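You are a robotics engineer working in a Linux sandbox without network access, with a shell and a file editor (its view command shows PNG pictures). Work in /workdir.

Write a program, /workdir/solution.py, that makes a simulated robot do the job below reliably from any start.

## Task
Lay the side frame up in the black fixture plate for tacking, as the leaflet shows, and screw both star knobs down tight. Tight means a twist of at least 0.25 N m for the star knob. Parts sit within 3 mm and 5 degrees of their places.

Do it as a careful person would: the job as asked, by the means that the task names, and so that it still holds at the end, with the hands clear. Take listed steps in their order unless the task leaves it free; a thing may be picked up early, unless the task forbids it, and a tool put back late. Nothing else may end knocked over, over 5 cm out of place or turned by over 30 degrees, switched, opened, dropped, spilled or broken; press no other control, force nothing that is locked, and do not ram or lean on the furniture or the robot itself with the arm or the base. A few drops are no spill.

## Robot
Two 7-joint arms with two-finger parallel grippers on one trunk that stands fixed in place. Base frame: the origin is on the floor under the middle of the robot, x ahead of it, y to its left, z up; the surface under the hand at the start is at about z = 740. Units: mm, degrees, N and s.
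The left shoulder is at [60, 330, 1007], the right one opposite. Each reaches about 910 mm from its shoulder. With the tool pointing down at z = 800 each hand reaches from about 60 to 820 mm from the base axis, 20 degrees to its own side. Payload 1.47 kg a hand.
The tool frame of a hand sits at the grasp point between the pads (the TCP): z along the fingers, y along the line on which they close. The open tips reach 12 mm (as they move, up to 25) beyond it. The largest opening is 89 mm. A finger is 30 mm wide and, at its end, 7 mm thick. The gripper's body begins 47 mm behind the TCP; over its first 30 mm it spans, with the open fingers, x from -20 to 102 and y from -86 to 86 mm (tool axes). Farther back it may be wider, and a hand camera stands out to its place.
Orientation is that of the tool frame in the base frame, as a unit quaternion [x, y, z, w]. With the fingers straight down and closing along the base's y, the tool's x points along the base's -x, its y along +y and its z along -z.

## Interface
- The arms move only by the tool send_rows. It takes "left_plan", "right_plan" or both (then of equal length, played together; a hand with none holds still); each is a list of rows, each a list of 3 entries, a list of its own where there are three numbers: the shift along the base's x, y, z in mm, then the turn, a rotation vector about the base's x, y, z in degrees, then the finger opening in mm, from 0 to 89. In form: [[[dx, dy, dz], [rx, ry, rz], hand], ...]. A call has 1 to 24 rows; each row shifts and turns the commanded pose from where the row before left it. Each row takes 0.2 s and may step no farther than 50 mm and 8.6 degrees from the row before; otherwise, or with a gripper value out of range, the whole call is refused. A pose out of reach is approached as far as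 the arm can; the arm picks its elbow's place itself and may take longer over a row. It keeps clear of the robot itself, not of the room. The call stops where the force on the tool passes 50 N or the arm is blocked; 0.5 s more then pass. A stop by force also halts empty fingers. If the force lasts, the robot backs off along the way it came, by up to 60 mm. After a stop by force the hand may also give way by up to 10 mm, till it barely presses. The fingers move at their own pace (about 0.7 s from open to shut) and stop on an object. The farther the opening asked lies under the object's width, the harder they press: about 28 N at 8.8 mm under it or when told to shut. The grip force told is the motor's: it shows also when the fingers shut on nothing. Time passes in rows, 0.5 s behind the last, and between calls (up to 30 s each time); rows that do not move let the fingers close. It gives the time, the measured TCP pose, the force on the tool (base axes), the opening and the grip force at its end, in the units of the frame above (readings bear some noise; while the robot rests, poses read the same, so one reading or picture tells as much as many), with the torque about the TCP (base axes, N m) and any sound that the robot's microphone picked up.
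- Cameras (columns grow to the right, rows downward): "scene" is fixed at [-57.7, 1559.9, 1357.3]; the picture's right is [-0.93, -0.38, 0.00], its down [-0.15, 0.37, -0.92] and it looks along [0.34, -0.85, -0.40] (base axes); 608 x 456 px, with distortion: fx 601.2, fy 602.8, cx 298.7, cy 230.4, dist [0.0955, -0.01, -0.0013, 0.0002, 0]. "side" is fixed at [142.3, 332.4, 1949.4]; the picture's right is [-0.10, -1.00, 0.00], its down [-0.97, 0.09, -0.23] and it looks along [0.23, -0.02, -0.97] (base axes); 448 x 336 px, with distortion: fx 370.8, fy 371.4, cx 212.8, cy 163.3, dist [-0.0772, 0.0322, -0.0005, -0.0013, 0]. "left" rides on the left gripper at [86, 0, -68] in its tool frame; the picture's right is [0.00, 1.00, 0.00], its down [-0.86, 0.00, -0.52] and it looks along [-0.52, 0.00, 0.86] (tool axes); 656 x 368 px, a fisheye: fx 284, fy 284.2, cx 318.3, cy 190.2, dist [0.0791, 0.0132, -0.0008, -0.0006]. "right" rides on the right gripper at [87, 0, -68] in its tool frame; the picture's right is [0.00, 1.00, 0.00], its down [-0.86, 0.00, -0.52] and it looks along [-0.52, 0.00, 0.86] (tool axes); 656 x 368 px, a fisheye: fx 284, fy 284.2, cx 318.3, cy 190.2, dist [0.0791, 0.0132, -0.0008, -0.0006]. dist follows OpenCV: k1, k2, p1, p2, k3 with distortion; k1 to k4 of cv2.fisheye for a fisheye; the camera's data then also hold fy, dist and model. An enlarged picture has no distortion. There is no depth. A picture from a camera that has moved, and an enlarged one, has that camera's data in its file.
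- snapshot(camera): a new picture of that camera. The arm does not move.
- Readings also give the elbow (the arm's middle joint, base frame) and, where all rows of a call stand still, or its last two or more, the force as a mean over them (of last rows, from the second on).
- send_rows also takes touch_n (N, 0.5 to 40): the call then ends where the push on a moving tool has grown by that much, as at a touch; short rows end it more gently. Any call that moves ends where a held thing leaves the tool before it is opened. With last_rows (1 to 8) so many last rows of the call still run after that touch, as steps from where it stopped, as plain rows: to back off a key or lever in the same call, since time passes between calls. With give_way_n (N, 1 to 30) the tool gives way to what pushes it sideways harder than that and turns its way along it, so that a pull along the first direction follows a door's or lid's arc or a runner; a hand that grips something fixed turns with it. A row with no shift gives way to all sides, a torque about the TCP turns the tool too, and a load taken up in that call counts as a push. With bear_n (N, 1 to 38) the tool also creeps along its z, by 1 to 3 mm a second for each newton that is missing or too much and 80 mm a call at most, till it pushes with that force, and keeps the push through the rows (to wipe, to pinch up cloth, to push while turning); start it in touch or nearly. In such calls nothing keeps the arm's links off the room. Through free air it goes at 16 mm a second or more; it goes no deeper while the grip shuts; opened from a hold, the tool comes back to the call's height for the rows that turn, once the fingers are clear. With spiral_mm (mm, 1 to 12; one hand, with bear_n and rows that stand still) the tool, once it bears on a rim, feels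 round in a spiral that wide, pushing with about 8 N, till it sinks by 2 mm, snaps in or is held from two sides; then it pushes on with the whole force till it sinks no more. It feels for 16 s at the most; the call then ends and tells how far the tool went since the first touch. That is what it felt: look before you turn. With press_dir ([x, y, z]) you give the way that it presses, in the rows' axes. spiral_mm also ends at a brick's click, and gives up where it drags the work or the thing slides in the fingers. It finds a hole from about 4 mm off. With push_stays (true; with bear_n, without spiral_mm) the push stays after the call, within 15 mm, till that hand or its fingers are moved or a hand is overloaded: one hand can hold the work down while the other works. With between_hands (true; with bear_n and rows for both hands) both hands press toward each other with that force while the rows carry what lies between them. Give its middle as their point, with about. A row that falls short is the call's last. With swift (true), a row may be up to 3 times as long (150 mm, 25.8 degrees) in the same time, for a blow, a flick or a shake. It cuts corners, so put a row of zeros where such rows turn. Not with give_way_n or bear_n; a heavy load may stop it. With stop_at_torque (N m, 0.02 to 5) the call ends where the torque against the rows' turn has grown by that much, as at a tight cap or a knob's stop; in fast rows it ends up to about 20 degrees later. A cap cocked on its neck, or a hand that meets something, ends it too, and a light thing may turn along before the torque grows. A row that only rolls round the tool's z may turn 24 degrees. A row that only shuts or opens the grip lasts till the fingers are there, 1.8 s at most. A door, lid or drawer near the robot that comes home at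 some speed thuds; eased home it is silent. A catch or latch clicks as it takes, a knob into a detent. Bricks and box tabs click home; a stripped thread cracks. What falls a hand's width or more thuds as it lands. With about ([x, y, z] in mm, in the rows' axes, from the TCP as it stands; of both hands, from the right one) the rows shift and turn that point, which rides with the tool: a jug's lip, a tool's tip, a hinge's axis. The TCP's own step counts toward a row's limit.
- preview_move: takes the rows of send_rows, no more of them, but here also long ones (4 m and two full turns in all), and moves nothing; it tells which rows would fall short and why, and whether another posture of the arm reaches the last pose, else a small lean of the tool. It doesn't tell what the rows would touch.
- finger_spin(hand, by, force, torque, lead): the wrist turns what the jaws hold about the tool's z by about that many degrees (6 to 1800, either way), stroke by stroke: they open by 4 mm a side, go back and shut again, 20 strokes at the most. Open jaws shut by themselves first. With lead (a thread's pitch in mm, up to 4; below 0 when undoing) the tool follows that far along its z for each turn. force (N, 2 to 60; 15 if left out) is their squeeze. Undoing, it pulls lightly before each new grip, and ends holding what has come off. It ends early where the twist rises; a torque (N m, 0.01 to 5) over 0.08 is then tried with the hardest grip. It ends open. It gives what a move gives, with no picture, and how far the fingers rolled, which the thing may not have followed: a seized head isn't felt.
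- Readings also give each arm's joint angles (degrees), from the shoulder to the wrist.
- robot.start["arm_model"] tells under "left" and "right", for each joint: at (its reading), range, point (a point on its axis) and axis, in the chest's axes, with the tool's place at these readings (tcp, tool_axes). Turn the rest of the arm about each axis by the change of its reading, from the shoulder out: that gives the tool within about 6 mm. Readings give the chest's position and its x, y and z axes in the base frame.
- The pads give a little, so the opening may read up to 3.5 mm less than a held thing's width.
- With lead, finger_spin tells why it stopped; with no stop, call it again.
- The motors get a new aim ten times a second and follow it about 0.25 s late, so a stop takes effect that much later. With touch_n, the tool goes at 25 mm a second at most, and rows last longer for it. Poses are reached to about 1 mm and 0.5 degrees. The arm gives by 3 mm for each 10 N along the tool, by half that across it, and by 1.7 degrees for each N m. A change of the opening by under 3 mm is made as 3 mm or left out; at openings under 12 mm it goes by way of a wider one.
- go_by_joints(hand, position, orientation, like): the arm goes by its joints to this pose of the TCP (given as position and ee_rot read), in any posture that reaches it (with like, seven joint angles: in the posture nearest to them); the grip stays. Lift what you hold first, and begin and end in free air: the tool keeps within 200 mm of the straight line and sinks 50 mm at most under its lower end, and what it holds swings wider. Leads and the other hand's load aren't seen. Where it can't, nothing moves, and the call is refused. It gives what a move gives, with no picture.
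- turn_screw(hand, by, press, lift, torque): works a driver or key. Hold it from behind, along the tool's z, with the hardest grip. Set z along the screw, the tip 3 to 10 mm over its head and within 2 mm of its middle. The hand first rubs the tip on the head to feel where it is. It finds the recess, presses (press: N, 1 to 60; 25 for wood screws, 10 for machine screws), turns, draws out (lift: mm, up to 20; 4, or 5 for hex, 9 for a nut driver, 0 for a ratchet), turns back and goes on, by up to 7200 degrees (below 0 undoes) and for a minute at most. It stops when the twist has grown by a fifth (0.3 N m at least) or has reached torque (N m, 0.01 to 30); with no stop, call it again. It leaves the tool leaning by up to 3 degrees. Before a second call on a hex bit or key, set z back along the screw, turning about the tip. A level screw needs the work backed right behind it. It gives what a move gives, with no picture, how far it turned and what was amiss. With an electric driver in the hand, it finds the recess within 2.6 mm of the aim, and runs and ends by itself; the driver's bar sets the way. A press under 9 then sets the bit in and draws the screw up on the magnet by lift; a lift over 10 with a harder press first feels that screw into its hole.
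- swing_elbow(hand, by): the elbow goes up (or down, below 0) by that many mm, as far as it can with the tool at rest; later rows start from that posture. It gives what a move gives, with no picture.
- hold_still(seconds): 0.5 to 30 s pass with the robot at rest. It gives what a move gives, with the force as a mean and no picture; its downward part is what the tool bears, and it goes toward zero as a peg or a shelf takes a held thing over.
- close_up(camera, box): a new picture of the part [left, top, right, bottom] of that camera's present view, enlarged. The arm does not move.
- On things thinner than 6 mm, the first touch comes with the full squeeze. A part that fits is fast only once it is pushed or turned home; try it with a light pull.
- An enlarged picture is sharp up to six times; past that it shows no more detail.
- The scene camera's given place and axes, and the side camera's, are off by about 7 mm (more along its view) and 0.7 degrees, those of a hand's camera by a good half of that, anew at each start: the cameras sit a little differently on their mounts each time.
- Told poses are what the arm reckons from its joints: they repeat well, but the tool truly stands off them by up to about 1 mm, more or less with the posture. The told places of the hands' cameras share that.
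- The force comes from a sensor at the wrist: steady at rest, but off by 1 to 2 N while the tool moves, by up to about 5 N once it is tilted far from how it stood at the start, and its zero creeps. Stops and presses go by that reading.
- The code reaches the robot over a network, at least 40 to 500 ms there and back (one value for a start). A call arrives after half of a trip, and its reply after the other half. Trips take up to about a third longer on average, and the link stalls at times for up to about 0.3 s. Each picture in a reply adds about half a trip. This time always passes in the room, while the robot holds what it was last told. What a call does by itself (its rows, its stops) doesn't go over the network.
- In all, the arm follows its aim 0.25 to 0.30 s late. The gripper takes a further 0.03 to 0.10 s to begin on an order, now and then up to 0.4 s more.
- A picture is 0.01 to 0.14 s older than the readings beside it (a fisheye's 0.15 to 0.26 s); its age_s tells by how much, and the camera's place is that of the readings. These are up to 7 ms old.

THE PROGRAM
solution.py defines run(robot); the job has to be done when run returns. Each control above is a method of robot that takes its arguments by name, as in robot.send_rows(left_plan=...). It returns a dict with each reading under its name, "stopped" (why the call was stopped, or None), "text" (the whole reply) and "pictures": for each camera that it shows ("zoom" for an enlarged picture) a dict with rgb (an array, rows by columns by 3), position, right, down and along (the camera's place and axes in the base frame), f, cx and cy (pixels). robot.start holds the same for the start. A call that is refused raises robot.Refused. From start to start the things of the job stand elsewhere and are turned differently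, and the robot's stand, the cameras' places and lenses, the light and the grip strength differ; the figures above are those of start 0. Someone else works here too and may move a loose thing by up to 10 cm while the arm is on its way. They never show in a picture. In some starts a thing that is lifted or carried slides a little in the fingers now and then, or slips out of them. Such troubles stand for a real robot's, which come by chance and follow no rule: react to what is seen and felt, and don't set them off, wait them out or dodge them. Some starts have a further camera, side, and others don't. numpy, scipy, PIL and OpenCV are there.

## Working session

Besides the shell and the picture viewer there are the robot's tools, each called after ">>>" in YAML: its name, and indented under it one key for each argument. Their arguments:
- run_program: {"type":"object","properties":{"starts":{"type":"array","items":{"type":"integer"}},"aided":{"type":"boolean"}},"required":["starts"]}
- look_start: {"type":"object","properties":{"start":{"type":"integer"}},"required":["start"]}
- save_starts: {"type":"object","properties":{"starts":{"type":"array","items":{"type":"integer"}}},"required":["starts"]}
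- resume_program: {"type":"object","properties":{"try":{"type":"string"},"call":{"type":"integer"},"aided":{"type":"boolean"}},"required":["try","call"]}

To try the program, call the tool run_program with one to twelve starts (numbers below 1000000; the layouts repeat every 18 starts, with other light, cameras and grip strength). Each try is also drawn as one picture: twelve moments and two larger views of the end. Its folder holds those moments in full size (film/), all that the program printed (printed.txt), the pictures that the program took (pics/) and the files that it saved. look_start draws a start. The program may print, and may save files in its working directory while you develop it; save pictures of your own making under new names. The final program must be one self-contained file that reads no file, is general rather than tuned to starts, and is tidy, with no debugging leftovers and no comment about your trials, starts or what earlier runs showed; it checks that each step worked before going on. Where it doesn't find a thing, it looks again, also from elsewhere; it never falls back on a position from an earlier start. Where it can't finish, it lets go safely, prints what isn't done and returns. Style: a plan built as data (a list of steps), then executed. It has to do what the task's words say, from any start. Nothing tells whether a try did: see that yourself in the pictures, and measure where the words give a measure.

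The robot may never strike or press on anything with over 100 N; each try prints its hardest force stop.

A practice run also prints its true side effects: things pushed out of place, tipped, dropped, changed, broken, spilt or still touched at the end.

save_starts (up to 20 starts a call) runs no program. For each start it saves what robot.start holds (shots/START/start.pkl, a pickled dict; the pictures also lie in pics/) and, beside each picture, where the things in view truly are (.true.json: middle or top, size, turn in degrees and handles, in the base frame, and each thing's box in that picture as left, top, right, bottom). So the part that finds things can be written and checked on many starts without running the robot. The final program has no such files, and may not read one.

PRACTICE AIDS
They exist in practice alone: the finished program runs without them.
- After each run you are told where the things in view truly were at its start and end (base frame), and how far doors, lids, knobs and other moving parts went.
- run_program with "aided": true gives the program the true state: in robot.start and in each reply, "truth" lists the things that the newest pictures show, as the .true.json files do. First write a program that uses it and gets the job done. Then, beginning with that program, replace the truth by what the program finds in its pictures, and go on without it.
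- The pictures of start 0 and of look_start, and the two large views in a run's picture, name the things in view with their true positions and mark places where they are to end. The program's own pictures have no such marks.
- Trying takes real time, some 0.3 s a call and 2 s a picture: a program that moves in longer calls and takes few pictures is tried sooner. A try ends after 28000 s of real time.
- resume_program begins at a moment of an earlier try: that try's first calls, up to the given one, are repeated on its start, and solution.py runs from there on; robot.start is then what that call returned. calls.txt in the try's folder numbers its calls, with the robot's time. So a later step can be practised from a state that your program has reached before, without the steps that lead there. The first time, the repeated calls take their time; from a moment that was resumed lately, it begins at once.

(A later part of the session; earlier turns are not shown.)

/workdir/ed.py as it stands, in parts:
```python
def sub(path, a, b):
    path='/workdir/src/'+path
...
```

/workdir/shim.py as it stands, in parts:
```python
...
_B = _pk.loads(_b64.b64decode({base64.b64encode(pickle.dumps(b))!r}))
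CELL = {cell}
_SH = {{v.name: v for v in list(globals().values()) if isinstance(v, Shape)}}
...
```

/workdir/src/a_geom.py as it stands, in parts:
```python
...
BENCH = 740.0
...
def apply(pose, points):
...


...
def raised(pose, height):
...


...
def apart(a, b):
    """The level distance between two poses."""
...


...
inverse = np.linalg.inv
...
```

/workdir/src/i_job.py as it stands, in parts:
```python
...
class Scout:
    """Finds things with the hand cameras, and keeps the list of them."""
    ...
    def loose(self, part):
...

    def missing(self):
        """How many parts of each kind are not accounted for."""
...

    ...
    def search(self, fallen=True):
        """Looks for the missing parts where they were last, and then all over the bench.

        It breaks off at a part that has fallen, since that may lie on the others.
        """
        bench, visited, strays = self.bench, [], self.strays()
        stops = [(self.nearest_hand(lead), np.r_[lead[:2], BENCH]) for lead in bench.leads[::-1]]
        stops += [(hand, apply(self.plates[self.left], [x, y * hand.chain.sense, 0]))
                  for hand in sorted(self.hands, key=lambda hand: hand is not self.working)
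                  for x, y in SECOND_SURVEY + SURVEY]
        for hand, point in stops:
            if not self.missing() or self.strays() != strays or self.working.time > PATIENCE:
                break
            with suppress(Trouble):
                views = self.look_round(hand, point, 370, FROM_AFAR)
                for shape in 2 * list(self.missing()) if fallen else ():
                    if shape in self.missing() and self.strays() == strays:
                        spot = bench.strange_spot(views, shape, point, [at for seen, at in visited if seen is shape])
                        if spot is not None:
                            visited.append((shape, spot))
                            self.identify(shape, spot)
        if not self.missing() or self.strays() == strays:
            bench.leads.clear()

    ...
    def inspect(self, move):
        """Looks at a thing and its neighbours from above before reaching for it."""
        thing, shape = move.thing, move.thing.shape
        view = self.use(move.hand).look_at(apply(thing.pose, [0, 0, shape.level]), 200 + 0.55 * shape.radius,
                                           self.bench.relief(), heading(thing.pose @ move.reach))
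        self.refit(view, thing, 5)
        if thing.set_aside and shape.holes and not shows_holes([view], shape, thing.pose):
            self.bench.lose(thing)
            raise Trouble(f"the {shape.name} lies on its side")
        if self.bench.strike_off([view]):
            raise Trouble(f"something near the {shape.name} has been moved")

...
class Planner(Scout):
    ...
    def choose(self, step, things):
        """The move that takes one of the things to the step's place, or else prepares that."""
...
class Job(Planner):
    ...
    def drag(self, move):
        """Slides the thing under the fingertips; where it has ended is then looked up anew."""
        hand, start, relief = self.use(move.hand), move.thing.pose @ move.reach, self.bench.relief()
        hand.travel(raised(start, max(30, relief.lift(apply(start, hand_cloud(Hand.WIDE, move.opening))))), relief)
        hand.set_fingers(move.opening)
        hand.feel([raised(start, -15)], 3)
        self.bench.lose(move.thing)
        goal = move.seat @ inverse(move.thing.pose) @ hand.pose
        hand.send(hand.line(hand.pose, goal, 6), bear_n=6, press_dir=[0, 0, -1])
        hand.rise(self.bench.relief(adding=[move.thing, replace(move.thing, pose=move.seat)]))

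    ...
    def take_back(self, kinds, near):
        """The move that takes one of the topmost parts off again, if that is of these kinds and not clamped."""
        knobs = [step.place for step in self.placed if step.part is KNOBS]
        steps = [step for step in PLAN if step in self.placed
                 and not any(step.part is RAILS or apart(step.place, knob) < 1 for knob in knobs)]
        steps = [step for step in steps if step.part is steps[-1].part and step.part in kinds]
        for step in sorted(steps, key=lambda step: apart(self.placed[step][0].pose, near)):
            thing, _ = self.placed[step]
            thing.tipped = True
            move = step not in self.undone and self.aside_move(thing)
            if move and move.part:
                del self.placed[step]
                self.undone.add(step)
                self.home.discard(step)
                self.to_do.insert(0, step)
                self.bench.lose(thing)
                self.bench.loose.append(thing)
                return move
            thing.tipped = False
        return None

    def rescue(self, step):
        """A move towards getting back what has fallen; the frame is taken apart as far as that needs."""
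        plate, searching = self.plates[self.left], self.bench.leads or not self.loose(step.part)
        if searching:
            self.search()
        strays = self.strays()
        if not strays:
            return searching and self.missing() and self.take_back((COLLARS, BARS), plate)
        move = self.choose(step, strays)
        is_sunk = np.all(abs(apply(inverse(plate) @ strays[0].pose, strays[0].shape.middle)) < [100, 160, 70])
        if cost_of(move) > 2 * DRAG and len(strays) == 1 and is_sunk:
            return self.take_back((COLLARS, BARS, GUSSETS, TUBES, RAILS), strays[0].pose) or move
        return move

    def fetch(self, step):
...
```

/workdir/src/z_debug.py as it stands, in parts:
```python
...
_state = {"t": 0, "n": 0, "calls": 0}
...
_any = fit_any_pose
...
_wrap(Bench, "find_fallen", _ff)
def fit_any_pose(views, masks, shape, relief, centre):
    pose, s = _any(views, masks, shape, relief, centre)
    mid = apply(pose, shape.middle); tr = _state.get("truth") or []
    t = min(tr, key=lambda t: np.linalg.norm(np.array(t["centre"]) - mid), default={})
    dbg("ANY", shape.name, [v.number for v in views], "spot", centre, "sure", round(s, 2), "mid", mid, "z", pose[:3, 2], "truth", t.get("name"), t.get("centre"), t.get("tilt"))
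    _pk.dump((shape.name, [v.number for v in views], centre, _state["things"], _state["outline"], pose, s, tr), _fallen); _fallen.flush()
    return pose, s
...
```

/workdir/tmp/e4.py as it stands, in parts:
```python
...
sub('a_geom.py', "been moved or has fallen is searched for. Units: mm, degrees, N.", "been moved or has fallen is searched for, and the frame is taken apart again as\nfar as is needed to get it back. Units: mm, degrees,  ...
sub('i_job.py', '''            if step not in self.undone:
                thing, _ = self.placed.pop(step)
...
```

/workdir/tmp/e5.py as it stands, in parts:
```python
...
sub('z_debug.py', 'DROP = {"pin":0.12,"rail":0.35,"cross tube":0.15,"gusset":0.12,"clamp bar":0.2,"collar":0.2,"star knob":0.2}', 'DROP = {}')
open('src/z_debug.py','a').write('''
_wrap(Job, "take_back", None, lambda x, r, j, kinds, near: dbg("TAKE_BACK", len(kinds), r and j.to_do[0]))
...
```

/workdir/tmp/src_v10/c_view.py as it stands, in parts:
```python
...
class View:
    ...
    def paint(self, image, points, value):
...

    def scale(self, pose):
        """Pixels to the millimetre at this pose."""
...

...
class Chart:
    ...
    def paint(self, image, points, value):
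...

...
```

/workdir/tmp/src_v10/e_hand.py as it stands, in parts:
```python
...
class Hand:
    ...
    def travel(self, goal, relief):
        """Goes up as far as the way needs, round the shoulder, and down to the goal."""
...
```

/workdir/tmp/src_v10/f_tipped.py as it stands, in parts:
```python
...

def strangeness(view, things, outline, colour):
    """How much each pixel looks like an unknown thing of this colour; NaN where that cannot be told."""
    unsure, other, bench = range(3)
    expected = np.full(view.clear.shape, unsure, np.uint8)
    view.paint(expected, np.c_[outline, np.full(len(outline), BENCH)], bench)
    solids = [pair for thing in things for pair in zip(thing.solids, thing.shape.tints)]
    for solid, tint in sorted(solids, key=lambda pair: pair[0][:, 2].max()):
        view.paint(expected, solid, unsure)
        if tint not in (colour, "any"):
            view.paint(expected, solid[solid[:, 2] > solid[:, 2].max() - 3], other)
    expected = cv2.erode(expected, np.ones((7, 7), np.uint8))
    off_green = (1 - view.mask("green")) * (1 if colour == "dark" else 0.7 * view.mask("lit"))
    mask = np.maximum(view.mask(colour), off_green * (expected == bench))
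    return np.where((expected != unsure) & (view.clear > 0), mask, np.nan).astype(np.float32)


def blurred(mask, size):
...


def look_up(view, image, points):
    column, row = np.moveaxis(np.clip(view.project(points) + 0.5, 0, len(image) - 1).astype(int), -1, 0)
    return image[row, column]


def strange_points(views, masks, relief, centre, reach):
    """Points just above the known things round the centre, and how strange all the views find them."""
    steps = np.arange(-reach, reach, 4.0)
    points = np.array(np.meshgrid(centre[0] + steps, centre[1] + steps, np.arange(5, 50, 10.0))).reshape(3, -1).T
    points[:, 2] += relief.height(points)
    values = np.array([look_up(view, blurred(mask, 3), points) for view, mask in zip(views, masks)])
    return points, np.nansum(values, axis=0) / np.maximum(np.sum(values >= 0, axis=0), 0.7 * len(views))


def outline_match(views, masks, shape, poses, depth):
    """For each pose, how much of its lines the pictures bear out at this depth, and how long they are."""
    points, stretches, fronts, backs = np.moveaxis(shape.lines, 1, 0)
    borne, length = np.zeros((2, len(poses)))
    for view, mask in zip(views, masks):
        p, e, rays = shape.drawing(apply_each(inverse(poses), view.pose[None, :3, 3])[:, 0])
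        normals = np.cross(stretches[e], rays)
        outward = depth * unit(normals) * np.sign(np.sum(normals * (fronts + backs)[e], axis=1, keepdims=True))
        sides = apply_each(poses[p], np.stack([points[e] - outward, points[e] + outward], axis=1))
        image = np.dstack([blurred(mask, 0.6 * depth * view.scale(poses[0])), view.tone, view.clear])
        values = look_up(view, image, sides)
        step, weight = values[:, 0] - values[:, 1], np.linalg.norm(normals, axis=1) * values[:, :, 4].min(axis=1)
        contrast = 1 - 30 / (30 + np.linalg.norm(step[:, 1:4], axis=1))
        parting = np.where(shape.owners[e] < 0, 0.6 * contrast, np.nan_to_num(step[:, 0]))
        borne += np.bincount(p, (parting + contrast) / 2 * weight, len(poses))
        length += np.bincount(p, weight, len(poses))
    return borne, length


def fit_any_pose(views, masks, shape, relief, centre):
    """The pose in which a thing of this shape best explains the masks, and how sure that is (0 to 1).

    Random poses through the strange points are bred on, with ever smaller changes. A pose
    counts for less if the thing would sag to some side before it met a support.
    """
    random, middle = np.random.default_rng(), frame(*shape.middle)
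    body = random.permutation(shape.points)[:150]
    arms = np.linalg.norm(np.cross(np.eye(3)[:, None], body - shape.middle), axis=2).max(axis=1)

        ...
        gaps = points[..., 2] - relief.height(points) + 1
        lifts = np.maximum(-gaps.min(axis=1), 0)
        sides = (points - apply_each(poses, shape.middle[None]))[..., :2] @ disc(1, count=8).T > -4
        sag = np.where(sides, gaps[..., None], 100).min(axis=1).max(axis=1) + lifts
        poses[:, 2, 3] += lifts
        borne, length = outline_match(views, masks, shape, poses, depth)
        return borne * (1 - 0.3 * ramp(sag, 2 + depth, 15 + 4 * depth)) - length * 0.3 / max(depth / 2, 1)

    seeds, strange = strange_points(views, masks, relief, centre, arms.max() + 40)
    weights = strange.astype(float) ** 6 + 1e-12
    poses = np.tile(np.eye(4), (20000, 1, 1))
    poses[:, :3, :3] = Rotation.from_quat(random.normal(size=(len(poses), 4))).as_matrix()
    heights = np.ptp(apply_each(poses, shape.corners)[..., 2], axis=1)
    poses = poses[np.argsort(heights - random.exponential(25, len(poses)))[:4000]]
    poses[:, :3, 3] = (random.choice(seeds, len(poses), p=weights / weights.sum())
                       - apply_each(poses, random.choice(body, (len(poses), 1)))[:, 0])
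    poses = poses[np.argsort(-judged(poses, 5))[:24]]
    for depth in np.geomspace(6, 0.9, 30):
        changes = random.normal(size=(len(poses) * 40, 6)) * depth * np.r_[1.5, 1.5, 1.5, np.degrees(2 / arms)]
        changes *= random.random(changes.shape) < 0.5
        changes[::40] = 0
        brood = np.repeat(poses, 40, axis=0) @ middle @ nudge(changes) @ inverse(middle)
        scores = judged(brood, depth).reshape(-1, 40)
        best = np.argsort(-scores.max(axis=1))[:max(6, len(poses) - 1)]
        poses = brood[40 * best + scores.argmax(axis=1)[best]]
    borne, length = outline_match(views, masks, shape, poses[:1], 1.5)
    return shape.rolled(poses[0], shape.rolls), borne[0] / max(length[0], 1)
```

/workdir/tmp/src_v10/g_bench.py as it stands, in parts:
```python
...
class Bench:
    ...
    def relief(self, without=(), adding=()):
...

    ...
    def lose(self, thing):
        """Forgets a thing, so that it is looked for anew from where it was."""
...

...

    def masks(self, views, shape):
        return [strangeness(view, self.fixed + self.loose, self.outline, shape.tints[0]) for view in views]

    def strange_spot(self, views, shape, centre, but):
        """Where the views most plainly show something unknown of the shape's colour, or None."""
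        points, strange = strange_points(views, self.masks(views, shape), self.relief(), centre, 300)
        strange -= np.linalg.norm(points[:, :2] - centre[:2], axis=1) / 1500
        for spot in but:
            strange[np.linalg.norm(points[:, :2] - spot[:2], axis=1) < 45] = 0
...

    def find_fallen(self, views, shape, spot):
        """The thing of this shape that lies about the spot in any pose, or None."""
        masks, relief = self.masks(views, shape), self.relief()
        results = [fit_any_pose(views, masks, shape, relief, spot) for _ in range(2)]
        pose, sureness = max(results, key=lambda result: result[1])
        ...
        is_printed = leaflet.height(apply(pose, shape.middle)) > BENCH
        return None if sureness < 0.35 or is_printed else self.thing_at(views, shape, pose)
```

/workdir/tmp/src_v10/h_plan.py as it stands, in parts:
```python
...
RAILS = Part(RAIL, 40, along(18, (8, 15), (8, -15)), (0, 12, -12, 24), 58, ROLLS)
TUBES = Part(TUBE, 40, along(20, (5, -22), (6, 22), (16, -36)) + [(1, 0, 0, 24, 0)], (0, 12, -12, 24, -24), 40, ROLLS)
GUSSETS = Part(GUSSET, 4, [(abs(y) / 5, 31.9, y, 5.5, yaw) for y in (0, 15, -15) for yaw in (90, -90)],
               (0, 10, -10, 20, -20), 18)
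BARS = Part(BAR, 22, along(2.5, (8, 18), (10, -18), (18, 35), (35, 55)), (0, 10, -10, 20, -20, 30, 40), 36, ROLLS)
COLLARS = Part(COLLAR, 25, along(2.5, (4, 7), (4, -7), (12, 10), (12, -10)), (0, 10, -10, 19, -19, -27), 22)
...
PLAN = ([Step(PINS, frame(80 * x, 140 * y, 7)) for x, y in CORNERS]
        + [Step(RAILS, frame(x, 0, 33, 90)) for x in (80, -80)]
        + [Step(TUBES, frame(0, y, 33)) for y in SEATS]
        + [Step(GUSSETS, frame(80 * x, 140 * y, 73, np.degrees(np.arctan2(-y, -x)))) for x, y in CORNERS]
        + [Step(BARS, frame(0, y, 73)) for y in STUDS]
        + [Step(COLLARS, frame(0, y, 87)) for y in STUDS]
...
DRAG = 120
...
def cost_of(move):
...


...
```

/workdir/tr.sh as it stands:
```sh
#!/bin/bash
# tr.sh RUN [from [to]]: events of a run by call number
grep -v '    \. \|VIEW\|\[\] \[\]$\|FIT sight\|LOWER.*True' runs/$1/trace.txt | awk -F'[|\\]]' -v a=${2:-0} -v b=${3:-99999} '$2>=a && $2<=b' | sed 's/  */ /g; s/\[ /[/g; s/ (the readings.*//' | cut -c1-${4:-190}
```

```bash
cd /workdir && timeout 570 python3 t59.py "[dict(occ=0,edge=0,floor=1,low=0),dict(occ=1,edge=1,floor=.5,low=0)]" 045_start146:0 045_start146:2 045_start146:4 045_start148:0 045_start148:2 045_start150:0 045_start151:0 044_start145:0 043_start140:0 043_start139:0 043_start136:2 042_start134:0 042_start134:6 042_start134:10 042_start132:4 042_start132:6 031_start125:0 031_start125:2 031_start125:4 031_start125:6 029_start115:0 029_start114:0 029_start114:2 029_start113:2 029_start113:4 025_start48:2 025_start45:0 025_start45:10 025_start44:0 025_start39:2 023_start46:0 023_start46:6 023_start46:8 022_start43:4 023_start45:4 2>&1 | sed 's/  */ /g'
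```

```text
045_start146 0 pin was [649. 384. 749.] [ 0.7 -0.7 -0.1] 0.58
 [0, 0, 1, 0] [649. 384. 749.] [ 0.7 -0.7 -0.1] 0.57
 [1, 1, 0.5, 0] [649. 384. 748.] [ 0.7 -0.7 -0.1] 0.57
045_start146 2 pin was [497. 489. 749.] [ 0.5 -0.8 -0.1] 0.51
 [0, 0, 1, 0] [496. 489. 748.] [ 0.5 -0.8 -0.1] 0.51
 [1, 1, 0.5, 0] [496. 489. 749.] [ 0.5 -0.8 -0.1] 0.50
045_start146 4 cross tube was [454. 153. 812.] [0.3 0. 1. ] 0.47
 [0, 0, 1, 0] [453. 152. 812.] [0.4 0.1 0.9] 0.48
 [1, 1, 0.5, 0] [454. 153. 812.] [ 0.3 -0. 1. ] 0.42
045_start148 0 rail was [589. 475. 795.] [-0.3 0.1 1. ] 0.45
 [0, 0, 1, 0] [586. 484. 792.] [-0.2 0.1 1. ] 0.42
 [1, 1, 0.5, 0] [589. 475. 793.] [-0.2 0.2 1. ] 0.45
045_start148 2 collar was [681. 306. 833.] [ 0.1 -0. 1. ] 0.64
 [0, 0, 1, 0] [680. 306. 832.] [ 0. -0. 1.] 0.64
 [1, 1, 0.5, 0] [680. 306. 833.] [0. 0.1 1. ] 0.60
045_start150 0 cross tube was [444. -47. 773.] [-0. 0. 1.] 0.62
 [0, 0, 1, 0] [444. -47. 773.] [0. 0. 1.] 0.62
 [1, 1, 0.5, 0] [445. -47. 773.] [0. 0. 1.] 0.59
045_start151 0 pin was [ 457. -111. 749.] [ 0.5 0.9 -0.1] 0.49
 [0, 0, 1, 0] [ 457. -110. 749.] [ 0.5 0.9 -0.1] 0.50
 [1, 1, 0.5, 0] [ 457. -110. 749.] [ 0.5 0.8 -0.1] 0.49
044_start145 0 rail was [317. 690. 790.] [-0. 0.2 1. ] 0.54
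 [0, 0, 1, 0] [317. 689. 790.] [-0. 0.2 1. ] 0.54
 [1, 1, 0.5, 0] [316. 690. 789.] [0. 0.2 1. ] 0.52
043_start140 0 rail was [511. 300. 795.] [-0.1 0.2 1. ] 0.54
 [0, 0, 1, 0] [510. 301. 794.] [-0.1 0.2 1. ] 0.56
 [1, 1, 0.5, 0] [510. 300. 796.] [-0.1 0.2 1. ] 0.52
043_start139 0 rail was [639. 374. 791.] [-0. -0.1 1. ] 0.49
 [0, 0, 1, 0] [638. 373. 791.] [ 0. -0.1 1. ] 0.48
 [1, 1, 0.5, 0] [638. 376. 791.] [-0. -0.1 1. ] 0.45
043_start136 2 rail was [397. 306. 788.] [-0.3 0. 1. ] 0.57
 [0, 0, 1, 0] [397. 306. 789.] [-0.3 0. 1. ] 0.56
 [1, 1, 0.5, 0] [397. 305. 789.] [-0.3 0. 1. ] 0.54
042_start134 0 rail was [400. 241. 779.] [-0.1 0. 1. ] 0.49
 [0, 0, 1, 0] [399. 240. 779.] [-0.1 0.1 1. ] 0.49
 [1, 1, 0.5, 0] [399. 241. 779.] [-0.1 0. 1. ] 0.48
042_start134 6 star knob was [786. 254. 801.] [-0.8 0. 0.6] 0.36
 [0, 0, 1, 0] [786. 251. 801.] [-0.8 0.1 0.6] 0.38
 [1, 1, 0.5, 0] [787. 232. 803.] [-0.8 0.1 0.6] 0.39
042_start134 10 star knob was [790. 269. 810.] [ 0.9 -0. -0.4] 0.37
 [0, 0, 1, 0] [790. 272. 809.] [-0.8 -0. 0.6] 0.35
 [1, 1, 0.5, 0] [790. 270. 810.] [ 0.9 -0.1 -0.4] 0.37
042_start132 4 rail was [492. 420. 797.] [0.6 0.1 0.8] 0.36
 [0, 0, 1, 0] [494. 427. 793.] [0.4 0.1 0.9] 0.43
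 [1, 1, 0.5, 0] [495. 445. 791.] [0.5 0.1 0.9] 0.45
042_start132 6 collar was [546. 511. 747.] [-0.1 0.1 1. ] 0.64
 [0, 0, 1, 0] [546. 512. 747.] [ 0.1 -0.1 1. ] 0.63
 [1, 1, 0.5, 0] [546. 511. 747.] [-0.1 0. 1. ] 0.61
031_start125 0 pin was [ 588. -228. 749.] [-0.3 -0.9 -0.1] 0.50
 [0, 0, 1, 0] [ 588. -228. 749.] [-0.3 -0.9 -0.1] 0.50
 [1, 1, 0.5, 0] [ 588. -228. 749.] [-0.3 -0.9 -0.1] 0.50
031_start125 2 pin was [253. -24. 748.] [-1. 0. -0.1] 0.53
 [0, 0, 1, 0] [253. -23. 749.] [-1. 0. -0.1] 0.53
 [1, 1, 0.5, 0] [254. -24. 748.] [-1. 0. -0.1] 0.53
031_start125 4 gusset was [420. 355. 760.] [-0. -0.4 0.9] 0.45
 [0, 0, 1, 0] [421. 355. 762.] [ 0. -0.4 0.9] 0.43
 [1, 1, 0.5, 0] [420. 355. 759.] [-0. -0.4 0.9] 0.46
031_start125 6 rail was [592. 490. 762.] [-0. -0.1 1. ] 0.45
 [0, 0, 1, 0] [587. 488. 763.] [ 0. -0. 1.] 0.45
 [1, 1, 0.5, 0] [589. 488. 763.] [-0. -0. 1.] 0.44
029_start114 0 pin was [370. 389. 774.] [-1. -0.2 -0.2] 0.57
 [0, 0, 1, 0] [369. 389. 774.] [-1. -0.2 -0.1] 0.56
 [1, 1, 0.5, 0] [369. 389. 773.] [-1. -0.2 -0.2] 0.54
029_start115 0 star knob was [282. 186. 755.] [-0.4 0.7 0.6] 0.48
 [0, 0, 1, 0] [283. 185. 755.] [-0.4 0.7 0.6] 0.48
 [1, 1, 0.5, 0] [282. 185. 755.] [-0.4 0.7 0.6] 0.49
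029_start114 2 pin was [330. 558. 767.] [-0.4 0.7 0.6] 0.40
 [0, 0, 1, 0] [331. 558. 767.] [-0.4 0.7 0.5] 0.40
 [1, 1, 0.5, 0] [331. 558. 766.] [-0.4 0.7 0.6] 0.39
029_start113 2 pin was [400. 318. 751.] [ 0. -1. -0.2] 0.35
 [0, 0, 1, 0] [402. 317. 753.] [-0. -1. -0.2] 0.35
 [1, 1, 0.5, 0] [399. 315. 759.] [-0. 0.9 0.4] 0.39
029_start113 4 pin was [397. 312. 755.] [-0.2 0.9 0.3] 0.42
 [0, 0, 1, 0] [398. 313. 757.] [-0.2 0.9 0.3] 0.43
 [1, 1, 0.5, 0] [398. 313. 757.] [-0.2 0.9 0.3] 0.40
025_start48 2 star knob was [545. 163. 820.] [-0.1 0.5 0.8] 0.37
 [0, 0, 1, 0] [546. 164. 820.] [-0.1 0.5 0.9] 0.36
 [1, 1, 0.5, 0] [544. 181. 838.] [ 0. -0.7 -0.7] 0.26
025_start45 0 star knob was [521. 118. 817.] [-0.4 -0.2 0.9] 0.38
 [0, 0, 1, 0] [517. 115. 821.] [0. 0.3 1. ] 0.36
 [1, 1, 0.5, 0] [514. 118. 822.] [ 0.3 -0.4 0.9] 0.31
025_start45 10 star knob was [349. -74. 755.] [-0.6 -0.6 0.5] 0.49
 [0, 0, 1, 0] [349. -75. 755.] [-0.6 -0.5 0.6] 0.49
 [1, 1, 0.5, 0] [349. -74. 755.] [-0.6 -0.5 0.6] 0.49
025_start44 0 clamp bar was [538. 261. 860.] [-0.2 0.9 0.5] 0.41
 [0, 0, 1, 0] [488. 261. 829.] [-0.3 -0. 0.9] 0.39
 [1, 1, 0.5, 0] [549. 261. 853.] [-0.4 0. 0.9] 0.58
025_start39 2 cross tube was [541. 223. 820.] [ 0.5 -0.1 0.8] 0.42
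 [0, 0, 1, 0] [540. 222. 818.] [ 0.5 -0.1 0.9] 0.37
 [1, 1, 0.5, 0] [541. 223. 819.] [ 0.4 -0. 0.9] 0.36
023_start46 0 pin was [375. 342. 806.] [-0. 0. 1.] 0.36
 [0, 0, 1, 0] [375. 341. 806.] [0. 0. 1.] 0.35
 [1, 1, 0.5, 0] [375. 341. 806.] [ 0. -0. 1.] 0.35
023_start46 6 gusset was [399. 342. 842.] [ 0.3 -0. 1. ] 0.45
 [0, 0, 1, 0] [400. 341. 839.] [ 0.3 -0. 1. ] 0.41
 [1, 1, 0.5, 0] [400. 341. 841.] [ 0.3 -0. 1. ] 0.39
023_start46 8 star knob was [454. 263. 859.] [ 0.1 -0. 1. ] 0.42
 [0, 0, 1, 0] [456. 264. 860.] [-0.1 -0.2 1. ] 0.44
 [1, 1, 0.5, 0] [457. 263. 861.] [-0.2 -0.1 1. ] 0.38
022_start43 4 star knob was [704. 133. 810.] [-0.8 -0.3 0.5] 0.36
 [0, 0, 1, 0] [701. 182. 811.] [-0.8 0.2 0.6] 0.36
 [1, 1, 0.5, 0] [705. 133. 810.] [-0.8 -0.2 0.6] 0.35
023_start45 4 star knob was [740. 55. 810.] [-0.8 0.3 0.5] 0.35
 [0, 0, 1, 0] [733. 56. 792.] [-0.8 0.1 0.6] 0.35
 [1, 1, 0.5, 0] [733. 56. 793.] [-0.7 0.1 0.7] 0.36
```

```bash
cd /workdir && ./tr.sh 045_start147 40 420 170 | grep -v "FIND\|SPOT" | head -90
```

```text
[90|46] SURVEY [array([555.7, 250.8, 740. , -0. , 0. ]), array([554.3, 249. , 740. , 0.1, 0. ])] [array([6.7 , 1.05, -5.81, 0.35, 0.1 , 0.18]), array([1.15, 0.71, 3. , -0
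[90|46] STEP pin (80, 140)
[123|51] FIT refit COLLAR view 16 d [-1.02 -0.13 0. 0. 0. 0. ] sup [0.96 1. ]
[123|51] MOVE collar left ASIDE 20.4 pick [417.3 377.3 767.4 180. 0. ] 36 put [368.9 403.5 767.4 150. 0. ] 36
[128|53] FIT refit COLLAR view 17 d [0.22 -1.11 0. 0. 0. 0. ] sup [0.62 1. ]
[136|57] TROUBLE the fingers did not shut on the collar
[169|73] FIT refit PIN view 21 d [1.86 1.91 0. 0. 0. 0. ] sup [0.92 1. ]
[169|73] MOVE pin left direct 0.1 pick [510.6 -70.8 802.8 135. 0. ] 21 put [635.8 390.7 809.8 180. 0. ] 21
[173|75] FIT refit PIN view 22 d [0.38 -0.05 0. 0. 0. 0. ] sup [0.92 1. ]
[198|87] SHORT [635.9 389.9 804.1 179.8 0.4] 17 "-6.1, -342.1, 1296.9]\nleft joints allow a turn about the tool's z of: [200.0, -220.0]\nchest position: [-0.2, -0.1, 1007
[205|92] STEP pin (80, -140)
[211|94] FIT refit PIN view 24 d [2.33 1.48 0. 0. 0. 0. ] sup [0.94 1. ]
[211|94] MOVE pin left direct 5.1 pick [701.2 40. 805.9 150. 15. ] 21 put [633.4 112. 812.9 150. 15. ] 21
[214|96] FIT refit PIN view 25 d [-0.78 -2.27 0. 0. 0. 0. ] sup [0.86 1. ]
[227|104] INJECTED pin [715. 63. 845. 150.1 14.7]
[227|104] TROUBLE the pin was dropped for a test
[263|126] ANY pin [29, 30, 31, 32] spot [723. 95. 755.] sure 0.5 mid [722.69 112.84 749.81] z [-0.03 1. -0.09] truth None None None
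[263|126] ANY pin [29, 30, 31, 32] spot [723. 95. 755.] sure 0.49 mid [722.98 113.12 749.27] z [-0.05 1. -0.07] truth None None None
[263|126] TIPPED pin [724. 71. 753.6 -93.6 84.8] z [-0.03 1. -0.09] [29, 30, 31, 32]
[263|126] MOVE pin left ASIDE 45.9 pick [723.2 105.4 772.4 91.7 55.2] 33 put [381.1 89.1 772.5 30. 40. ] 33
[330|144] FIT refit PIN view 33 d [0.42 -0.31 0. 0. 0. 0. ] sup [0.92 1. ]
[330|144] MOVE pin left direct 0.1 pick [400.5 99.9 802.8 150. 0. ] 21 put [635.6 110.7 809.8 165. 0. ] 21
[333|146] FIT refit PIN view 34 d [-0.15 0.39 0. 0. 0. 0. ] sup [0.81 1. ]
[354|155] SHORT [635.9 110.7 804.8 165.1 0.1] 17 "elbow: [-6.1, -342.1, 1296.9]\nleft joints allow a turn about the tool's z of: [210.0, -200.0]\nchest position: [-0.3, 0
[358|158] SHORT [637. 110.1 871.2 165.2 0.3] 6 "]\nright_elbow: [-6.1, -342.1, 1296.9]\nleft joints allow a turn about the tool's z of: [190.0, -200.0]\nchest position: [
[364|162] STEP pin (-80, 140)
[369|164] FIT refit PIN view 36 d [1.89 0.16 0. 0. 0. 0. ] sup [0.97 1. ]
[369|164] MOVE pin left direct 9.3 pick [622.9 -217.9 807. 135. 27. ] 21 put [472.6 387.6 814. -135. 27. ] 21
[372|166] FIT refit PIN view 37 d [-0.71 -1.13 0. 0. 0. 0. ] sup [0.86 1. ]
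[393|176] TROUBLE the pin slipped out of the fingers
[393|176] DRIVE the pin slipped out of the fingers goal [472.7 387.7 871.9 -135. 27. ] n 32 [-4.83 -10.45 0. 151.75 -45.62 24.16 79.9 ]
[409|186] TROUBLE the pin is not in its place
[441|206] ANY pin [44, 45, 46, 47] spot [455.8 466.81 745. ] sure 0.36 mid [478.57 492.21 748.07] z [-0.7 -0.71 -0.1 ] truth None None None
[441|206] ANY pin [44, 45, 46, 47] spot [455.8 466.81 745. ] sure 0.36 mid [478.12 490.47 748.12] z [-0.72 -0.69 -0.1 ] truth None None None
[441|206] TIPPED pin [508.3 519.4 752.1 -135.7 84.5] z [-0.72 -0.69 -0.1 ] [44, 45, 46, 47]
[441|206] MOVE pin left ASIDE 93.1 pick [495.3 503.9 771.9 -135.7 7.3] 33 put [400. 304.3 774.7 -90. 3. ] 33
[516|229] STRUCK gusset [512.8 472. 740. 138.9 0. ]
[533|239] ANY gusset [51, 52, 53, 54] spot [412. 321. 775.] sure 0.56 mid [420.34 298.4 771.81] z [-0.31 0.25 0.92] truth None None None
[533|239] ANY gusset [51, 52, 53, 54] spot [412. 321. 775.] sure 0.56 mid [420. 297.86 771.36] z [-0.3 0.23 0.92] truth None None None
[533|239] TIPPED gusset [425.9 295.3 762. 176.5 22.4] z [-0.3 0.23 0.92] [51, 52, 53, 54]
[533|239] MOVE gusset left ASIDE 29.1 pick [386.3 302.1 780.6 -89.2 22.4] 15 put [343.1 100. 770.6 -90. 0. ] 15
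[566|243] TROUBLE the fingers met something on their way to the gusset
[602|264] ANY gusset [58, 59, 60, 61] spot [414.31 306.09 775. ] sure 0.55 mid [420.2 298.48 770.73] z [-0.3 0.24 0.92] truth None None None
[602|264] ANY gusset [58, 59, 60, 61] spot [414.31 306.09 775. ] sure 0.57 mid [420.18 298.14 772.03] z [-0.31 0.24 0.92] truth None None None
[602|264] TIPPED gusset [426.2 295.6 762.8 176.8 23. ] z [-0.31 0.24 0.92] [58, 59, 60, 61]
[602|264] MOVE gusset left ASIDE 34.6 pick [384.8 303.3 785.5 91.4 23. ] 15 put [343.1 100. 775.6 90. 0. ] 15
[642|269] TROUBLE the fingers met something on their way to the gusset
[682|291] ANY gusset [65, 66, 67, 68] spot [412.82 311.33 785. ] sure 0.55 mid [420.36 298.23 771.48] z [-0.31 0.23 0.92] truth None None None
[682|291] ANY gusset [65, 66, 67, 68] spot [412.82 311.33 785. ] sure 0.57 mid [420.39 298.58 771.91] z [-0.32 0.25 0.91] truth None None None
[682|291] TIPPED gusset [426.5 295.9 762.7 177. 24.1] z [-0.32 0.25 0.91] [65, 66, 67, 68]
[682|291] MOVE gusset left ASIDE 39.1 pick [385.5 309.4 782.5 -88. 39.4] 15 put [343.1 106. 774.6 -90. 20. ] 15
[720|295] TROUBLE the fingers met something on their way to the gusset
[756|316] ANY gusset [72, 73, 74, 75] spot [413.51 309.37 785. ] sure 0.56 mid [420.47 298.43 771.66] z [-0.33 0.24 0.91] truth None None None
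[756|316] ANY gusset [72, 73, 74, 75] spot [413.51 309.37 785. ] sure 0.55 mid [420.31 297.92 771.61] z [-0.33 0.23 0.91] truth None None None
[756|316] TIPPED gusset [426.6 295.9 762.5 176.8 24.1] z [-0.33 0.24 0.91] [72, 73, 74, 75]
[756|316] MOVE gusset left ASIDE 41.9 pick [385.1 294.4 784.4 91.7 24.6] 15 put [408.8 793.1 773.3 -180. 30. ] 15
[798|321] TROUBLE the fingers met something on their way to the gusset
[838|343] ANY gusset [79, 80, 81, 82] spot [413.13 306.41 785. ] sure 0.56 mid [420.66 298.09 771.81] z [-0.31 0.23 0.92] truth None None None
[838|343] ANY gusset [79, 80, 81, 82] spot [413.13 306.41 785. ] sure 0.56 mid [420.76 297.57 771.68] z [-0.3 0.23 0.92] truth None None None
[838|343] TIPPED gusset [426.6 295.7 762.5 177.2 22.7] z [-0.31 0.23 0.92] [79, 80, 81, 82]
[838|343] MOVE gusset left ASIDE 44.7 pick [383.1 276.9 794. -88.5 19.3] 15 put [343.1 72.6 778.3 -90. 20. ] 15
[876|347] TROUBLE the fingers met something on their way to the gusset
[912|369] ANY gusset [86, 87, 88, 89] spot [407.12 264.87 745. ] sure 0.56 mid [421.08 298.27 772.19] z [-0.33 0.22 0.92] truth None None None
[912|369] ANY gusset [86, 87, 88, 89] spot [407.12 264.87 745. ] sure 0.57 mid [420.99 298.22 772.34] z [-0.32 0.23 0.92] truth None None None
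[912|369] TIPPED gusset [427.1 295.8 763.1 177.2 23.3] z [-0.32 0.23 0.92] [86, 87, 88, 89]
[912|369] MOVE gusset right ASIDE 46.2 pick [385.4 300. 785.9 -88.3 19.3] 15 put [431.4 -223.9 775.4 -150. 10. ] 15
[962|375] TROUBLE the fingers met something on their way to the gusset
[1002|398] ANY gusset [93, 94, 95, 96] spot [417.37 307.95 755. ] sure 0.56 mid [420.53 298.59 771.11] z [-0.32 0.23 0.92] truth None None None
[1002|398] ANY gusset [93, 94, 95, 96] spot [417.37 307.95 755. ] sure 0.57 mid [420.31 298.2 771.77] z [-0.33 0.22 0.92] truth None None None
[1002|398] TIPPED gusset [426.5 295.9 762.6 177.5 23.4] z [-0.33 0.22 0.92] [93, 94, 95, 96]
[1002|398] MOVE gusset left ASIDE 46.0 pick [386.7 334.3 775.7 -88. 30. ] 15 put [343.1 132.9 773.6 -90. 10. ] 15
[1040|402] TROUBLE the fingers met something on their way to the gusset
```

```bash
cd /workdir && cp -r src tmp/src_v11a && cat > /tmp/e1.py <<'EOF'
from ed import sub
f='src/f_tipped.py'
s=open(f).read()
a=s.index('def strangeness('); b=s.index('def look_up(')
s=s[:a]+'''class Clue:
    """What one view tells of an unknown thing of some colour."""

    def __init__(self, view, things, outline, colour):
        unsure, other, bench = range(3)
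        self.view = view
        self.tops = np.zeros_like(view.clear)  # for each pixel, the height of the known top face that it shows
        expected = np.full(view.clear.shape, unsure, np.uint8)
        view.paint(expected, np.c_[outline, np.full(len(outline), BENCH)], bench)
        solids = [(solid[:, 2].max(), solid, tint)
                  for thing in things for solid, tint in zip(thing.solids, thing.shape.tints)]
        for height, solid, tint in sorted(solids, key=lambda entry: entry[0]):
            view.paint(expected, solid, unsure)
            if tint != "any":
                top = solid[solid[:, 2] > height - 3]
                view.paint(expected, top, unsure if tint == colour else other)
                view.paint(self.tops, top, height)
        expected = cv2.erode(expected, np.ones((7, 7), np.uint8))
        off_green = (1 - view.mask("green")) * (1 if colour == "dark" else 0.7 * view.mask("lit"))
        self.telling = np.float32((expected != unsure) & (view.clear > 0))
        self.mask = np.float32(self.telling * np.maximum(view.mask(colour), off_green * (expected == bench)))

    def strangeness(self, blur):
        """How much each pixel looks like such a thing; NaN where that cannot be told."""
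        total, weight = (cv2.GaussianBlur(image, (0, 0), blur) for image in (self.mask, self.telling))
        return np.where(self.telling, total / np.maximum(weight, 0.5), np.nan)


'''+s[b:]
open(f,'w').write(s)
sub(f,'def strange_points(views, masks, relief','def strange_points(clues, relief')
sub(f,'[look_up(view, blurred(mask, 3), points) for view, mask in zip(views, masks)]','[look_up(clue.view, clue.strangeness(3), points) for clue in clues]')
sub(f,'0.7 * len(views))','0.7 * len(clues))')
sub(f,'''def outline_match(views, masks, shape, poses, depth):
    """For each pose, how much of its lines the pictures bear out at this depth, and how long they are."""''','''def outline_match(clues, shape, poses, depth):
    """For each pose, how much of its lines the pictures bear out at this depth, and how long they are.

    Lines behind known things do not count, and the edges of those things bear nothing out.
    """''')
sub(f,'''    borne, length = np.zeros((2, len(poses)))
    for view, mask in zip(views, masks):
''','''    borne, shown, length = np.zeros((3, len(poses)))
    for clue in clues:
        view = clue.view
''')
sub(f,'[blurred(mask, 0.6 * depth * view.scale(poses[0])), view.tone, view.clear]','[clue.strangeness(0.6 * depth * view.scale(poses[0])), view.tone, view.clear, clue.tops]')
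sub(f,'''        contrast = 1 - 30 / (30 + np.linalg.norm(step[:, 1:4], axis=1))
''','''        bare = weight * (values[:, 0, 5] < sides[:, 0, 2] + 4)
        contrast = (1 - 30 / (30 + np.linalg.norm(step[:, 1:4], axis=1))) * (abs(step[:, 5]) <= 2)
''')
sub(f,'''(parting + contrast) / 2 * weight, len(poses))
''','''(parting + contrast) / 2 * bare, len(poses))
        shown += np.bincount(p, bare, len(poses))
''')
sub(f,'    return borne, length\n','    return borne, np.maximum(shown, length / 2)\n')
sub(f,'def fit_any_pose(views, masks, shape','def fit_any_pose(clues, shape')
sub(f,'best explains the masks','best explains the clues')
sub(f,'outline_match(views, masks, shape, poses, depth)','outline_match(clues, shape, poses, depth)')
sub(f,'strange_points(views, masks, relief, centre, arms','strange_points(clues, relief, centre, arms')
sub(f,'outline_match(views, masks, shape, poses[:1], 1.5)','outline_match(clues, shape, poses[:1], 1.5)')
f='src/g_bench.py'
sub(f,'''    def masks(self, views, shape):
        return [strangeness(view,''','''    def clues(self, views, shape):
        return [Clue(view,''')
sub(f,'strange_points(views, self.masks(views, shape),','strange_points(self.clues(views, shape),')
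sub(f,'masks, relief = self.masks(views, shape), self.relief()','clues, relief = self.clues(views, shape), self.relief()')
sub(f,'fit_any_pose(views, masks, shape, relief, spot)','fit_any_pose(clues, shape, relief, spot)')
sub(f,'sureness < 0.35 or','sureness < 0.34 or')
f='src/z_debug.py'
sub(f,'''def fit_any_pose(views, masks, shape, relief, centre):
    pose, s = _any(views, masks, shape, relief, centre)''','''def fit_any_pose(clues, shape, relief, centre):
    pose, s = _any(clues, shape, relief, centre); views = [c.view for c in clues]''')
EOF
PYTHONPATH=. python3 /tmp/e1.py && cat dev.py && cat ed.py
```

```text
Traceback (most recent call last):
  File "/tmp/e1.py", line 35, in <module>
    sub(f,'def strange_points(views, masks, relief','def strange_points(clues, relief')
    ~~~^^^^^^^^^^^^^^^^^^^^^^^^^^^^^^^^^^^^^^^^^^^^^^^^^^^^^^^^^^^^^^^^^^^^^^^^^^^^^^^^
  File "/workdir/ed.py", line 3, in sub
    s=open(path).read(); assert s.count(a)==1, (s.count(a), a); open(path,'w').write(s.replace(a,b))
      ~~~~^^^^^^
FileNotFoundError: [Errno 2] No such file or directory: '/workdir/src/src/f_tipped.py'
```

```bash
cd /workdir && cp tmp/src_v11a/f_tipped.py src/f_tipped.py && cat ed.py && sed -i "s#^f='src/#f='#; s#s=open(f).read()#s=open('src/'+f).read()#; s#open(f,'w')#open('src/'+f,'w')#" /tmp/e1.py && PYTHONPATH=. python3 /tmp/e1.py && cat dev.py && sed -n 1,75p src/f_tipped.py
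```

```text
def sub(path, a, b):
    path='/workdir/src/'+path
    s=open(path).read(); assert s.count(a)==1, (s.count(a), a); open(path,'w').write(s.replace(a,b))
import pickle,glob,sys,time
for f in sorted(glob.glob('/workdir/src/[a-y]_*.py')): exec(compile(open(f).read(),f,'exec'))
from mont import mont
from tr import truth
np.set_printoptions(precision=2,suppress=True,linewidth=160)
def dec(p):
    p=dict(p)
    if p['rgb'].ndim<3: p['rgb']=cv2.imdecode(p['rgb'],1)
    return p
def draw(v,items,scale=1,crop=None):
    im=cv2.resize(v.rgb.astype(np.uint8)[:,:,::-1],None,fx=scale,fy=scale,interpolation=cv2.INTER_CUBIC)
    for sh,pose in items:
        e=moved(pose,sh.edges if hasattr(sh,'edges') else sh); px,_,shown=v.trace(e); q,_,found=v.match(e,3)
        ok=found&(np.linalg.norm(q-px,axis=1)<1.2)
        for u,s,o in zip(px,shown,ok):
            if s: cv2.circle(im,tuple(int(round(x)) for x in ((u+.5)*scale-.5)*8),7,(255,0,255) if o else (0,255,255),-1,cv2.LINE_AA,3)
    if crop:
        c=v.project(apply(items[0][1],[0,0,getattr(items[0][0],'level',0)]))*scale
        im=cv2.getRectSubPix(im,(crop,crop),tuple(map(float,c)))
    return im
def xyy(p): return np.array([p[0,3],p[1,3],p[2,3],heading(p)])
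def load(run,keep=True):
    V=[]
    with open(f'runs/{run}/views.pkl','rb') as f:
        while True:
            try: p,tool,op,mount=pickle.load(f)
            except EOFError: break
            V.append((p,tool,op,mount))
    return V
def mk(x,mount=None): return View(dec(x[0]),x[1],x[2],x[3] if mount is None else mount)


# ---------------------------------------------------------------- parts that have fallen

class Clue:
    """What one view tells of an unknown thing of some colour."""

    def __init__(self, view, things, outline, colour):
        unsure, other, bench = range(3)
        self.view = view
        self.tops = np.zeros_like(view.clear)  # for each pixel, the height of the known top face that it shows
        expected = np.full(view.clear.shape, unsure, np.uint8)
        view.paint(expected, np.c_[outline, np.full(len(outline), BENCH)], bench)
        solids = [(solid[:, 2].max(), solid, tint)
                  for thing in things for solid, tint in zip(thing.solids, thing.shape.tints)]
        for height, solid, tint in sorted(solids, key=lambda entry: entry[0]):
            view.paint(expected, solid, unsure)
            if tint != "any":
                top = solid[solid[:, 2] > height - 3]
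                view.paint(expected, top, unsure if tint == colour else other)
                view.paint(self.tops, top, height)
        expected = cv2.erode(expected, np.ones((7, 7), np.uint8))
        off_green = (1 - view.mask("green")) * (1 if colour == "dark" else 0.7 * view.mask("lit"))
        self.telling = np.float32((expected != unsure) & (view.clear > 0))
        self.mask = np.float32(self.telling * np.maximum(view.mask(colour), off_green * (expected == bench)))

    def strangeness(self, blur):
        """How much each pixel looks like such a thing; NaN where that cannot be told."""
        total, weight = (cv2.GaussianBlur(image, (0, 0), blur) for image in (self.mask, self.telling))
        return np.where(self.telling, total / np.maximum(weight, 0.5), np.nan)


def look_up(view, image, points):
    column, row = np.moveaxis(np.clip(view.project(points) + 0.5, 0, len(image) - 1).astype(int), -1, 0)
    return image[row, column]


def strange_points(clues, relief, centre, reach):
    """Points just above the known things round the centre, and how strange all the views find them."""
    steps = np.arange(-reach, reach, 4.0)
    points = np.array(np.meshgrid(centre[0] + steps, centre[1] + steps, np.arange(5, 50, 10.0))).reshape(3, -1).T
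    points[:, 2] += relief.height(points)
    values = np.array([look_up(clue.view, clue.strangeness(3), points) for clue in clues])
    return points, np.nansum(values, axis=0) / np.maximum(np.sum(values >= 0, axis=0), 0.7 * len(clues))


def outline_match(clues, shape, poses, depth):
    """For each pose, how much of its lines the pictures bear out at this depth, and how long they are.

    Lines behind known things do not count, and the edges of those things bear nothing out.
    """
    points, stretches, fronts, backs = np.moveaxis(shape.lines, 1, 0)
    borne, shown, length = np.zeros((3, len(poses)))
    for clue in clues:
        view = clue.view
        p, e, rays = shape.drawing(apply_each(inverse(poses), view.pose[None, :3, 3])[:, 0])
        normals = np.cross(stretches[e], rays)
        outward = depth * unit(normals) * np.sign(np.sum(normals * (fronts + backs)[e], axis=1, keepdims=True))
        sides = apply_each(poses[p], np.stack([points[e] - outward, points[e] + outward], axis=1))
        image = np.dstack([clue.strangeness(0.6 * depth * view.scale(poses[0])), view.tone, view.clear, clue.tops])
        values = look_up(view, image, sides)
        step, weight = values[:, 0] - values[:, 1], np.linalg.norm(normals, axis=1) * values[:, :, 4].min(axis=1)
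        bare = weight * (values[:, 0, 5] < sides[:, 0, 2] + 4)
        contrast = (1 - 30 / (30 + np.linalg.norm(step[:, 1:4], axis=1))) * (abs(step[:, 5]) <= 2)
        parting = np.where(shape.owners[e] < 0, 0.6 * contrast, np.nan_to_num(step[:, 0]))
        borne += np.bincount(p, (parting + contrast) / 2 * bare, len(poses))
        shown += np.bincount(p, bare, len(poses))
        length += np.bincount(p, weight, len(poses))
    return borne, np.maximum(shown, length / 2)


def fit_any_pose(clues, shape, relief, centre):
    """The pose in which a thing of this shape best explains the clues, and how sure that is (0 to 1).

    Random poses through the strange points are bred on, with ever smaller changes. A pose
```

```bash
cd /workdir && cat > /tmp/e2.py <<'EOF'
from ed import sub
f='i_job.py'
sub(f,'''        It breaks off at a part that has fallen, since that may lie on the others.
        """
        bench, visited, strays = self.bench, [], self.strays()
''','''        It breaks off at a part that has fallen, since that may lie on the others; if the
        fingers have failed before, it first makes out what else lies there.
        """
        bench, visited, strays, thorough = self.bench, [], self.strays(), len(self.working.snags) > 1
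''')
sub(f,'if shape in self.missing() and self.strays() == strays:','if shape in self.missing() and (thorough or self.strays() == strays):')
sub(f,'''        hand.travel(raised(start, max(30, relief''','''        hand.snags.append(start)
        hand.travel(raised(start, max(30, relief''')
sub(f,'''        steps = [step for step in PLAN if step in self.placed
                 and not any(step.part is RAILS or apart(step.place, knob) < 1 for knob in knobs)]
''','''        steps = [step for step in PLAN if step in self.placed and all(apart(step.place, knob) > 1 for knob in knobs)]
''')
sub(f,'''                self.bench.lose(thing)
                self.bench.loose.append(thing)
                return move
''','''                self.bench.lose(thing)
                self.bench.loose.append(thing)
                return move
''')
sub(f,'''        plate, searching = self.plates[self.left], self.bench.leads or not self.loose(step.part)
        if searching:
            self.search()
        strays = self.strays()
        if not strays:
            return searching and self.missing() and self.take_back((COLLARS, BARS), plate)
        move = self.choose(step, strays)
        is_sunk = np.all(abs(apply(inverse(plate) @ strays[0].pose, strays[0].shape.middle)) < [100, 160, 70])
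        if cost_of(move) > 2 * DRAG and len(strays) == 1 and is_sunk:
            return self.take_back((COLLARS, BARS, GUSSETS, TUBES, RAILS), strays[0].pose) or move
        return move
''','''        plate = self.plates[self.left]
        if self.bench.leads or not self.loose(step.part):
            self.search()
            if self.missing() and not self.strays():
                return self.take_back((COLLARS, BARS), plate)
        move = self.choose(step, self.strays())
        if cost_of(move) > 2 * DRAG or len(self.working.snags) > 4:
            for stray in self.strays():
                is_sunk = np.all(abs(apply(inverse(plate) @ stray.pose, stray.shape.middle)) < [80, 140, 70])
                if is_sunk and (undoing := self.take_back((COLLARS, BARS, GUSSETS, TUBES), stray.pose)):
                    self.bench.lose(stray)
                    return undoing
        return move
''')
f='z_debug.py'
s=open('src/'+f).read()
s+='''
LIMIT = 0
_search = Scout.search
def _se(j, fallen=True):
    if LIMIT and j.working.time - _state.setdefault("t0", j.working.time) > LIMIT: raise SystemError("debug time limit")
    return _search(j, fallen)
Scout.search = _se
_lr = Scout.look_round
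def _lr2(j, *a):
    if LIMIT and j.working.time - _state.setdefault("t0", j.working.time) > LIMIT: raise SystemError("debug time limit")
    return _lr(j, *a)
Scout.look_round = _lr2
'''
open('src/'+f,'w').write(s)
EOF
PYTHONPATH=. python3 /tmp/e2.py && ./build.sh final && python3 lint.py; sed -i 's/^CELL = {cell}/CELL = {cell}; LIMIT = {sys.argv[4]}/' shim.py; grep -n "CELL" shim.py; ./tr.sh 046_start146 0 400 170 | grep -v "FIND" | head -40
```

```text
1985 /workdir/solution.py
unused run
unused top run
1:# shim.py RUN DONE CELL : debug build that resumes with the first DONE steps in place
10:CELL = {cell}; LIMIT = {sys.argv[4]}
[1249|12] RESUMED {}
[1249|12] STEP collar (0, 62)
[1262|16] FIT refit COLLAR view 3 d [0.5 0.02 0. 0. 0. 0. ] sup [0.94 1. ]
[1262|16] MOVE collar left direct 1.6 pick [212.9 -62.8 767.4 105. 0. ] 36 put [454.6 311.6 854.4 164.8 0. ] 36
[1268|18] FIT refit COLLAR view 4 d [-0.17 -0.39 0. 0. 0. 0. ] sup [0.71 1. ]
[1286|26] INJECTED into cell collar [425.1 285.8 884.6 164.7 0. ]
[1286|26] TROUBLE the collar was dropped into the frame for a test
[1307|38] SPOT collar [5, 6, 7] [409.1 281.8 790. ]
[1324|48] ANY collar [8, 9, 10, 11] spot [409.1 281.8 790. ] sure 0.34 mid [403.89 278.78 817.84] z [-0.77 -0.14 0.63] truth None None None
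[1324|48] ANY collar [8, 9, 10, 11] spot [409.1 281.8 790. ] sure 0.35 mid [403.45 279.17 818.1 ] z [-0.79 -0.07 0.61] truth None None None
[1324|48] SPOT collar [5, 6, 7] None
[1349|58] STRUCK collar [320.1 329.3 740. -0. 0. ]
[1349|58] SPOT collar [12, 13, 14] None
[1349|58] SPOT collar [12, 13, 14] None
[1373|70] SPOT collar [15, 16, 17] None
[1373|70] SPOT collar [15, 16, 17] None
[1400|81] SPOT collar [18, 19, 20] None
[1400|81] SPOT collar [18, 19, 20] None
[1425|92] SPOT collar [21, 22, 23] None
[1425|92] SPOT collar [21, 22, 23] None
[1447|101] SPOT collar [24, 25, 26] None
[1447|101] SPOT collar [24, 25, 26] None
[1464|111] SPOT collar [27, 28, 29] None
[1464|111] SPOT collar [27, 28, 29] None
[1478|121] SPOT collar [30, 31, 32] None
[1478|121] SPOT collar [30, 31, 32] None
[1497|130] SPOT collar [33, 34, 35] None
[1497|130] SPOT collar [33, 34, 35] None
[1524|143] SPOT collar [36, 37, 38] None
[1524|143] SPOT collar [36, 37, 38] None
[1545|154] SPOT collar [39, 40, 41] None
[1545|154] SPOT collar [39, 40, 41] None
[1562|164] SPOT collar [42, 43, 44] None
[1562|164] SPOT collar [42, 43, 44] None
[1573|169] SHORT [242.2 213.4 1007.4 -108.5 31. ] 16 "er arm; short by 9.0 mm and 7.0 degrees)\nright joints allow a turn about the tool's z of: [40.0, 0.0]\nchest positi
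[1574|170] SHORT [242.2 213.4 1007.4 -108.5 31. ] 15 "er arm; short by 9.0 mm and 7.0 degrees)\nright joints allow a turn about the tool's z of: [50.0, 0.0]\nchest positi
[1576|171] SHORT [242.2 213.4 1007.4 -108.5 31. ] 15 "er arm; short by 9.0 mm and 7.0 degrees)\nright joints allow a turn about the tool's z of: [40.0, 0.0]\nchest positi
[1576|171] TROUBLE the right hand does not reach
[1576|171] DRIVE the right hand does not reach goal [242.2 213.4 1007.4 -108.5 31. ] n 15 [71.45 -0.3 0. 123.11 0.01 26.18 -0.01]
[1577|172] SHORT [221.5 229.9 1007.4 -148.5 31. ] 24 "arm; short by 12.0 mm and 6.0 degrees)\nright joints allow a turn about the tool's z of: [40.0, -60.0]\nchest positi
```

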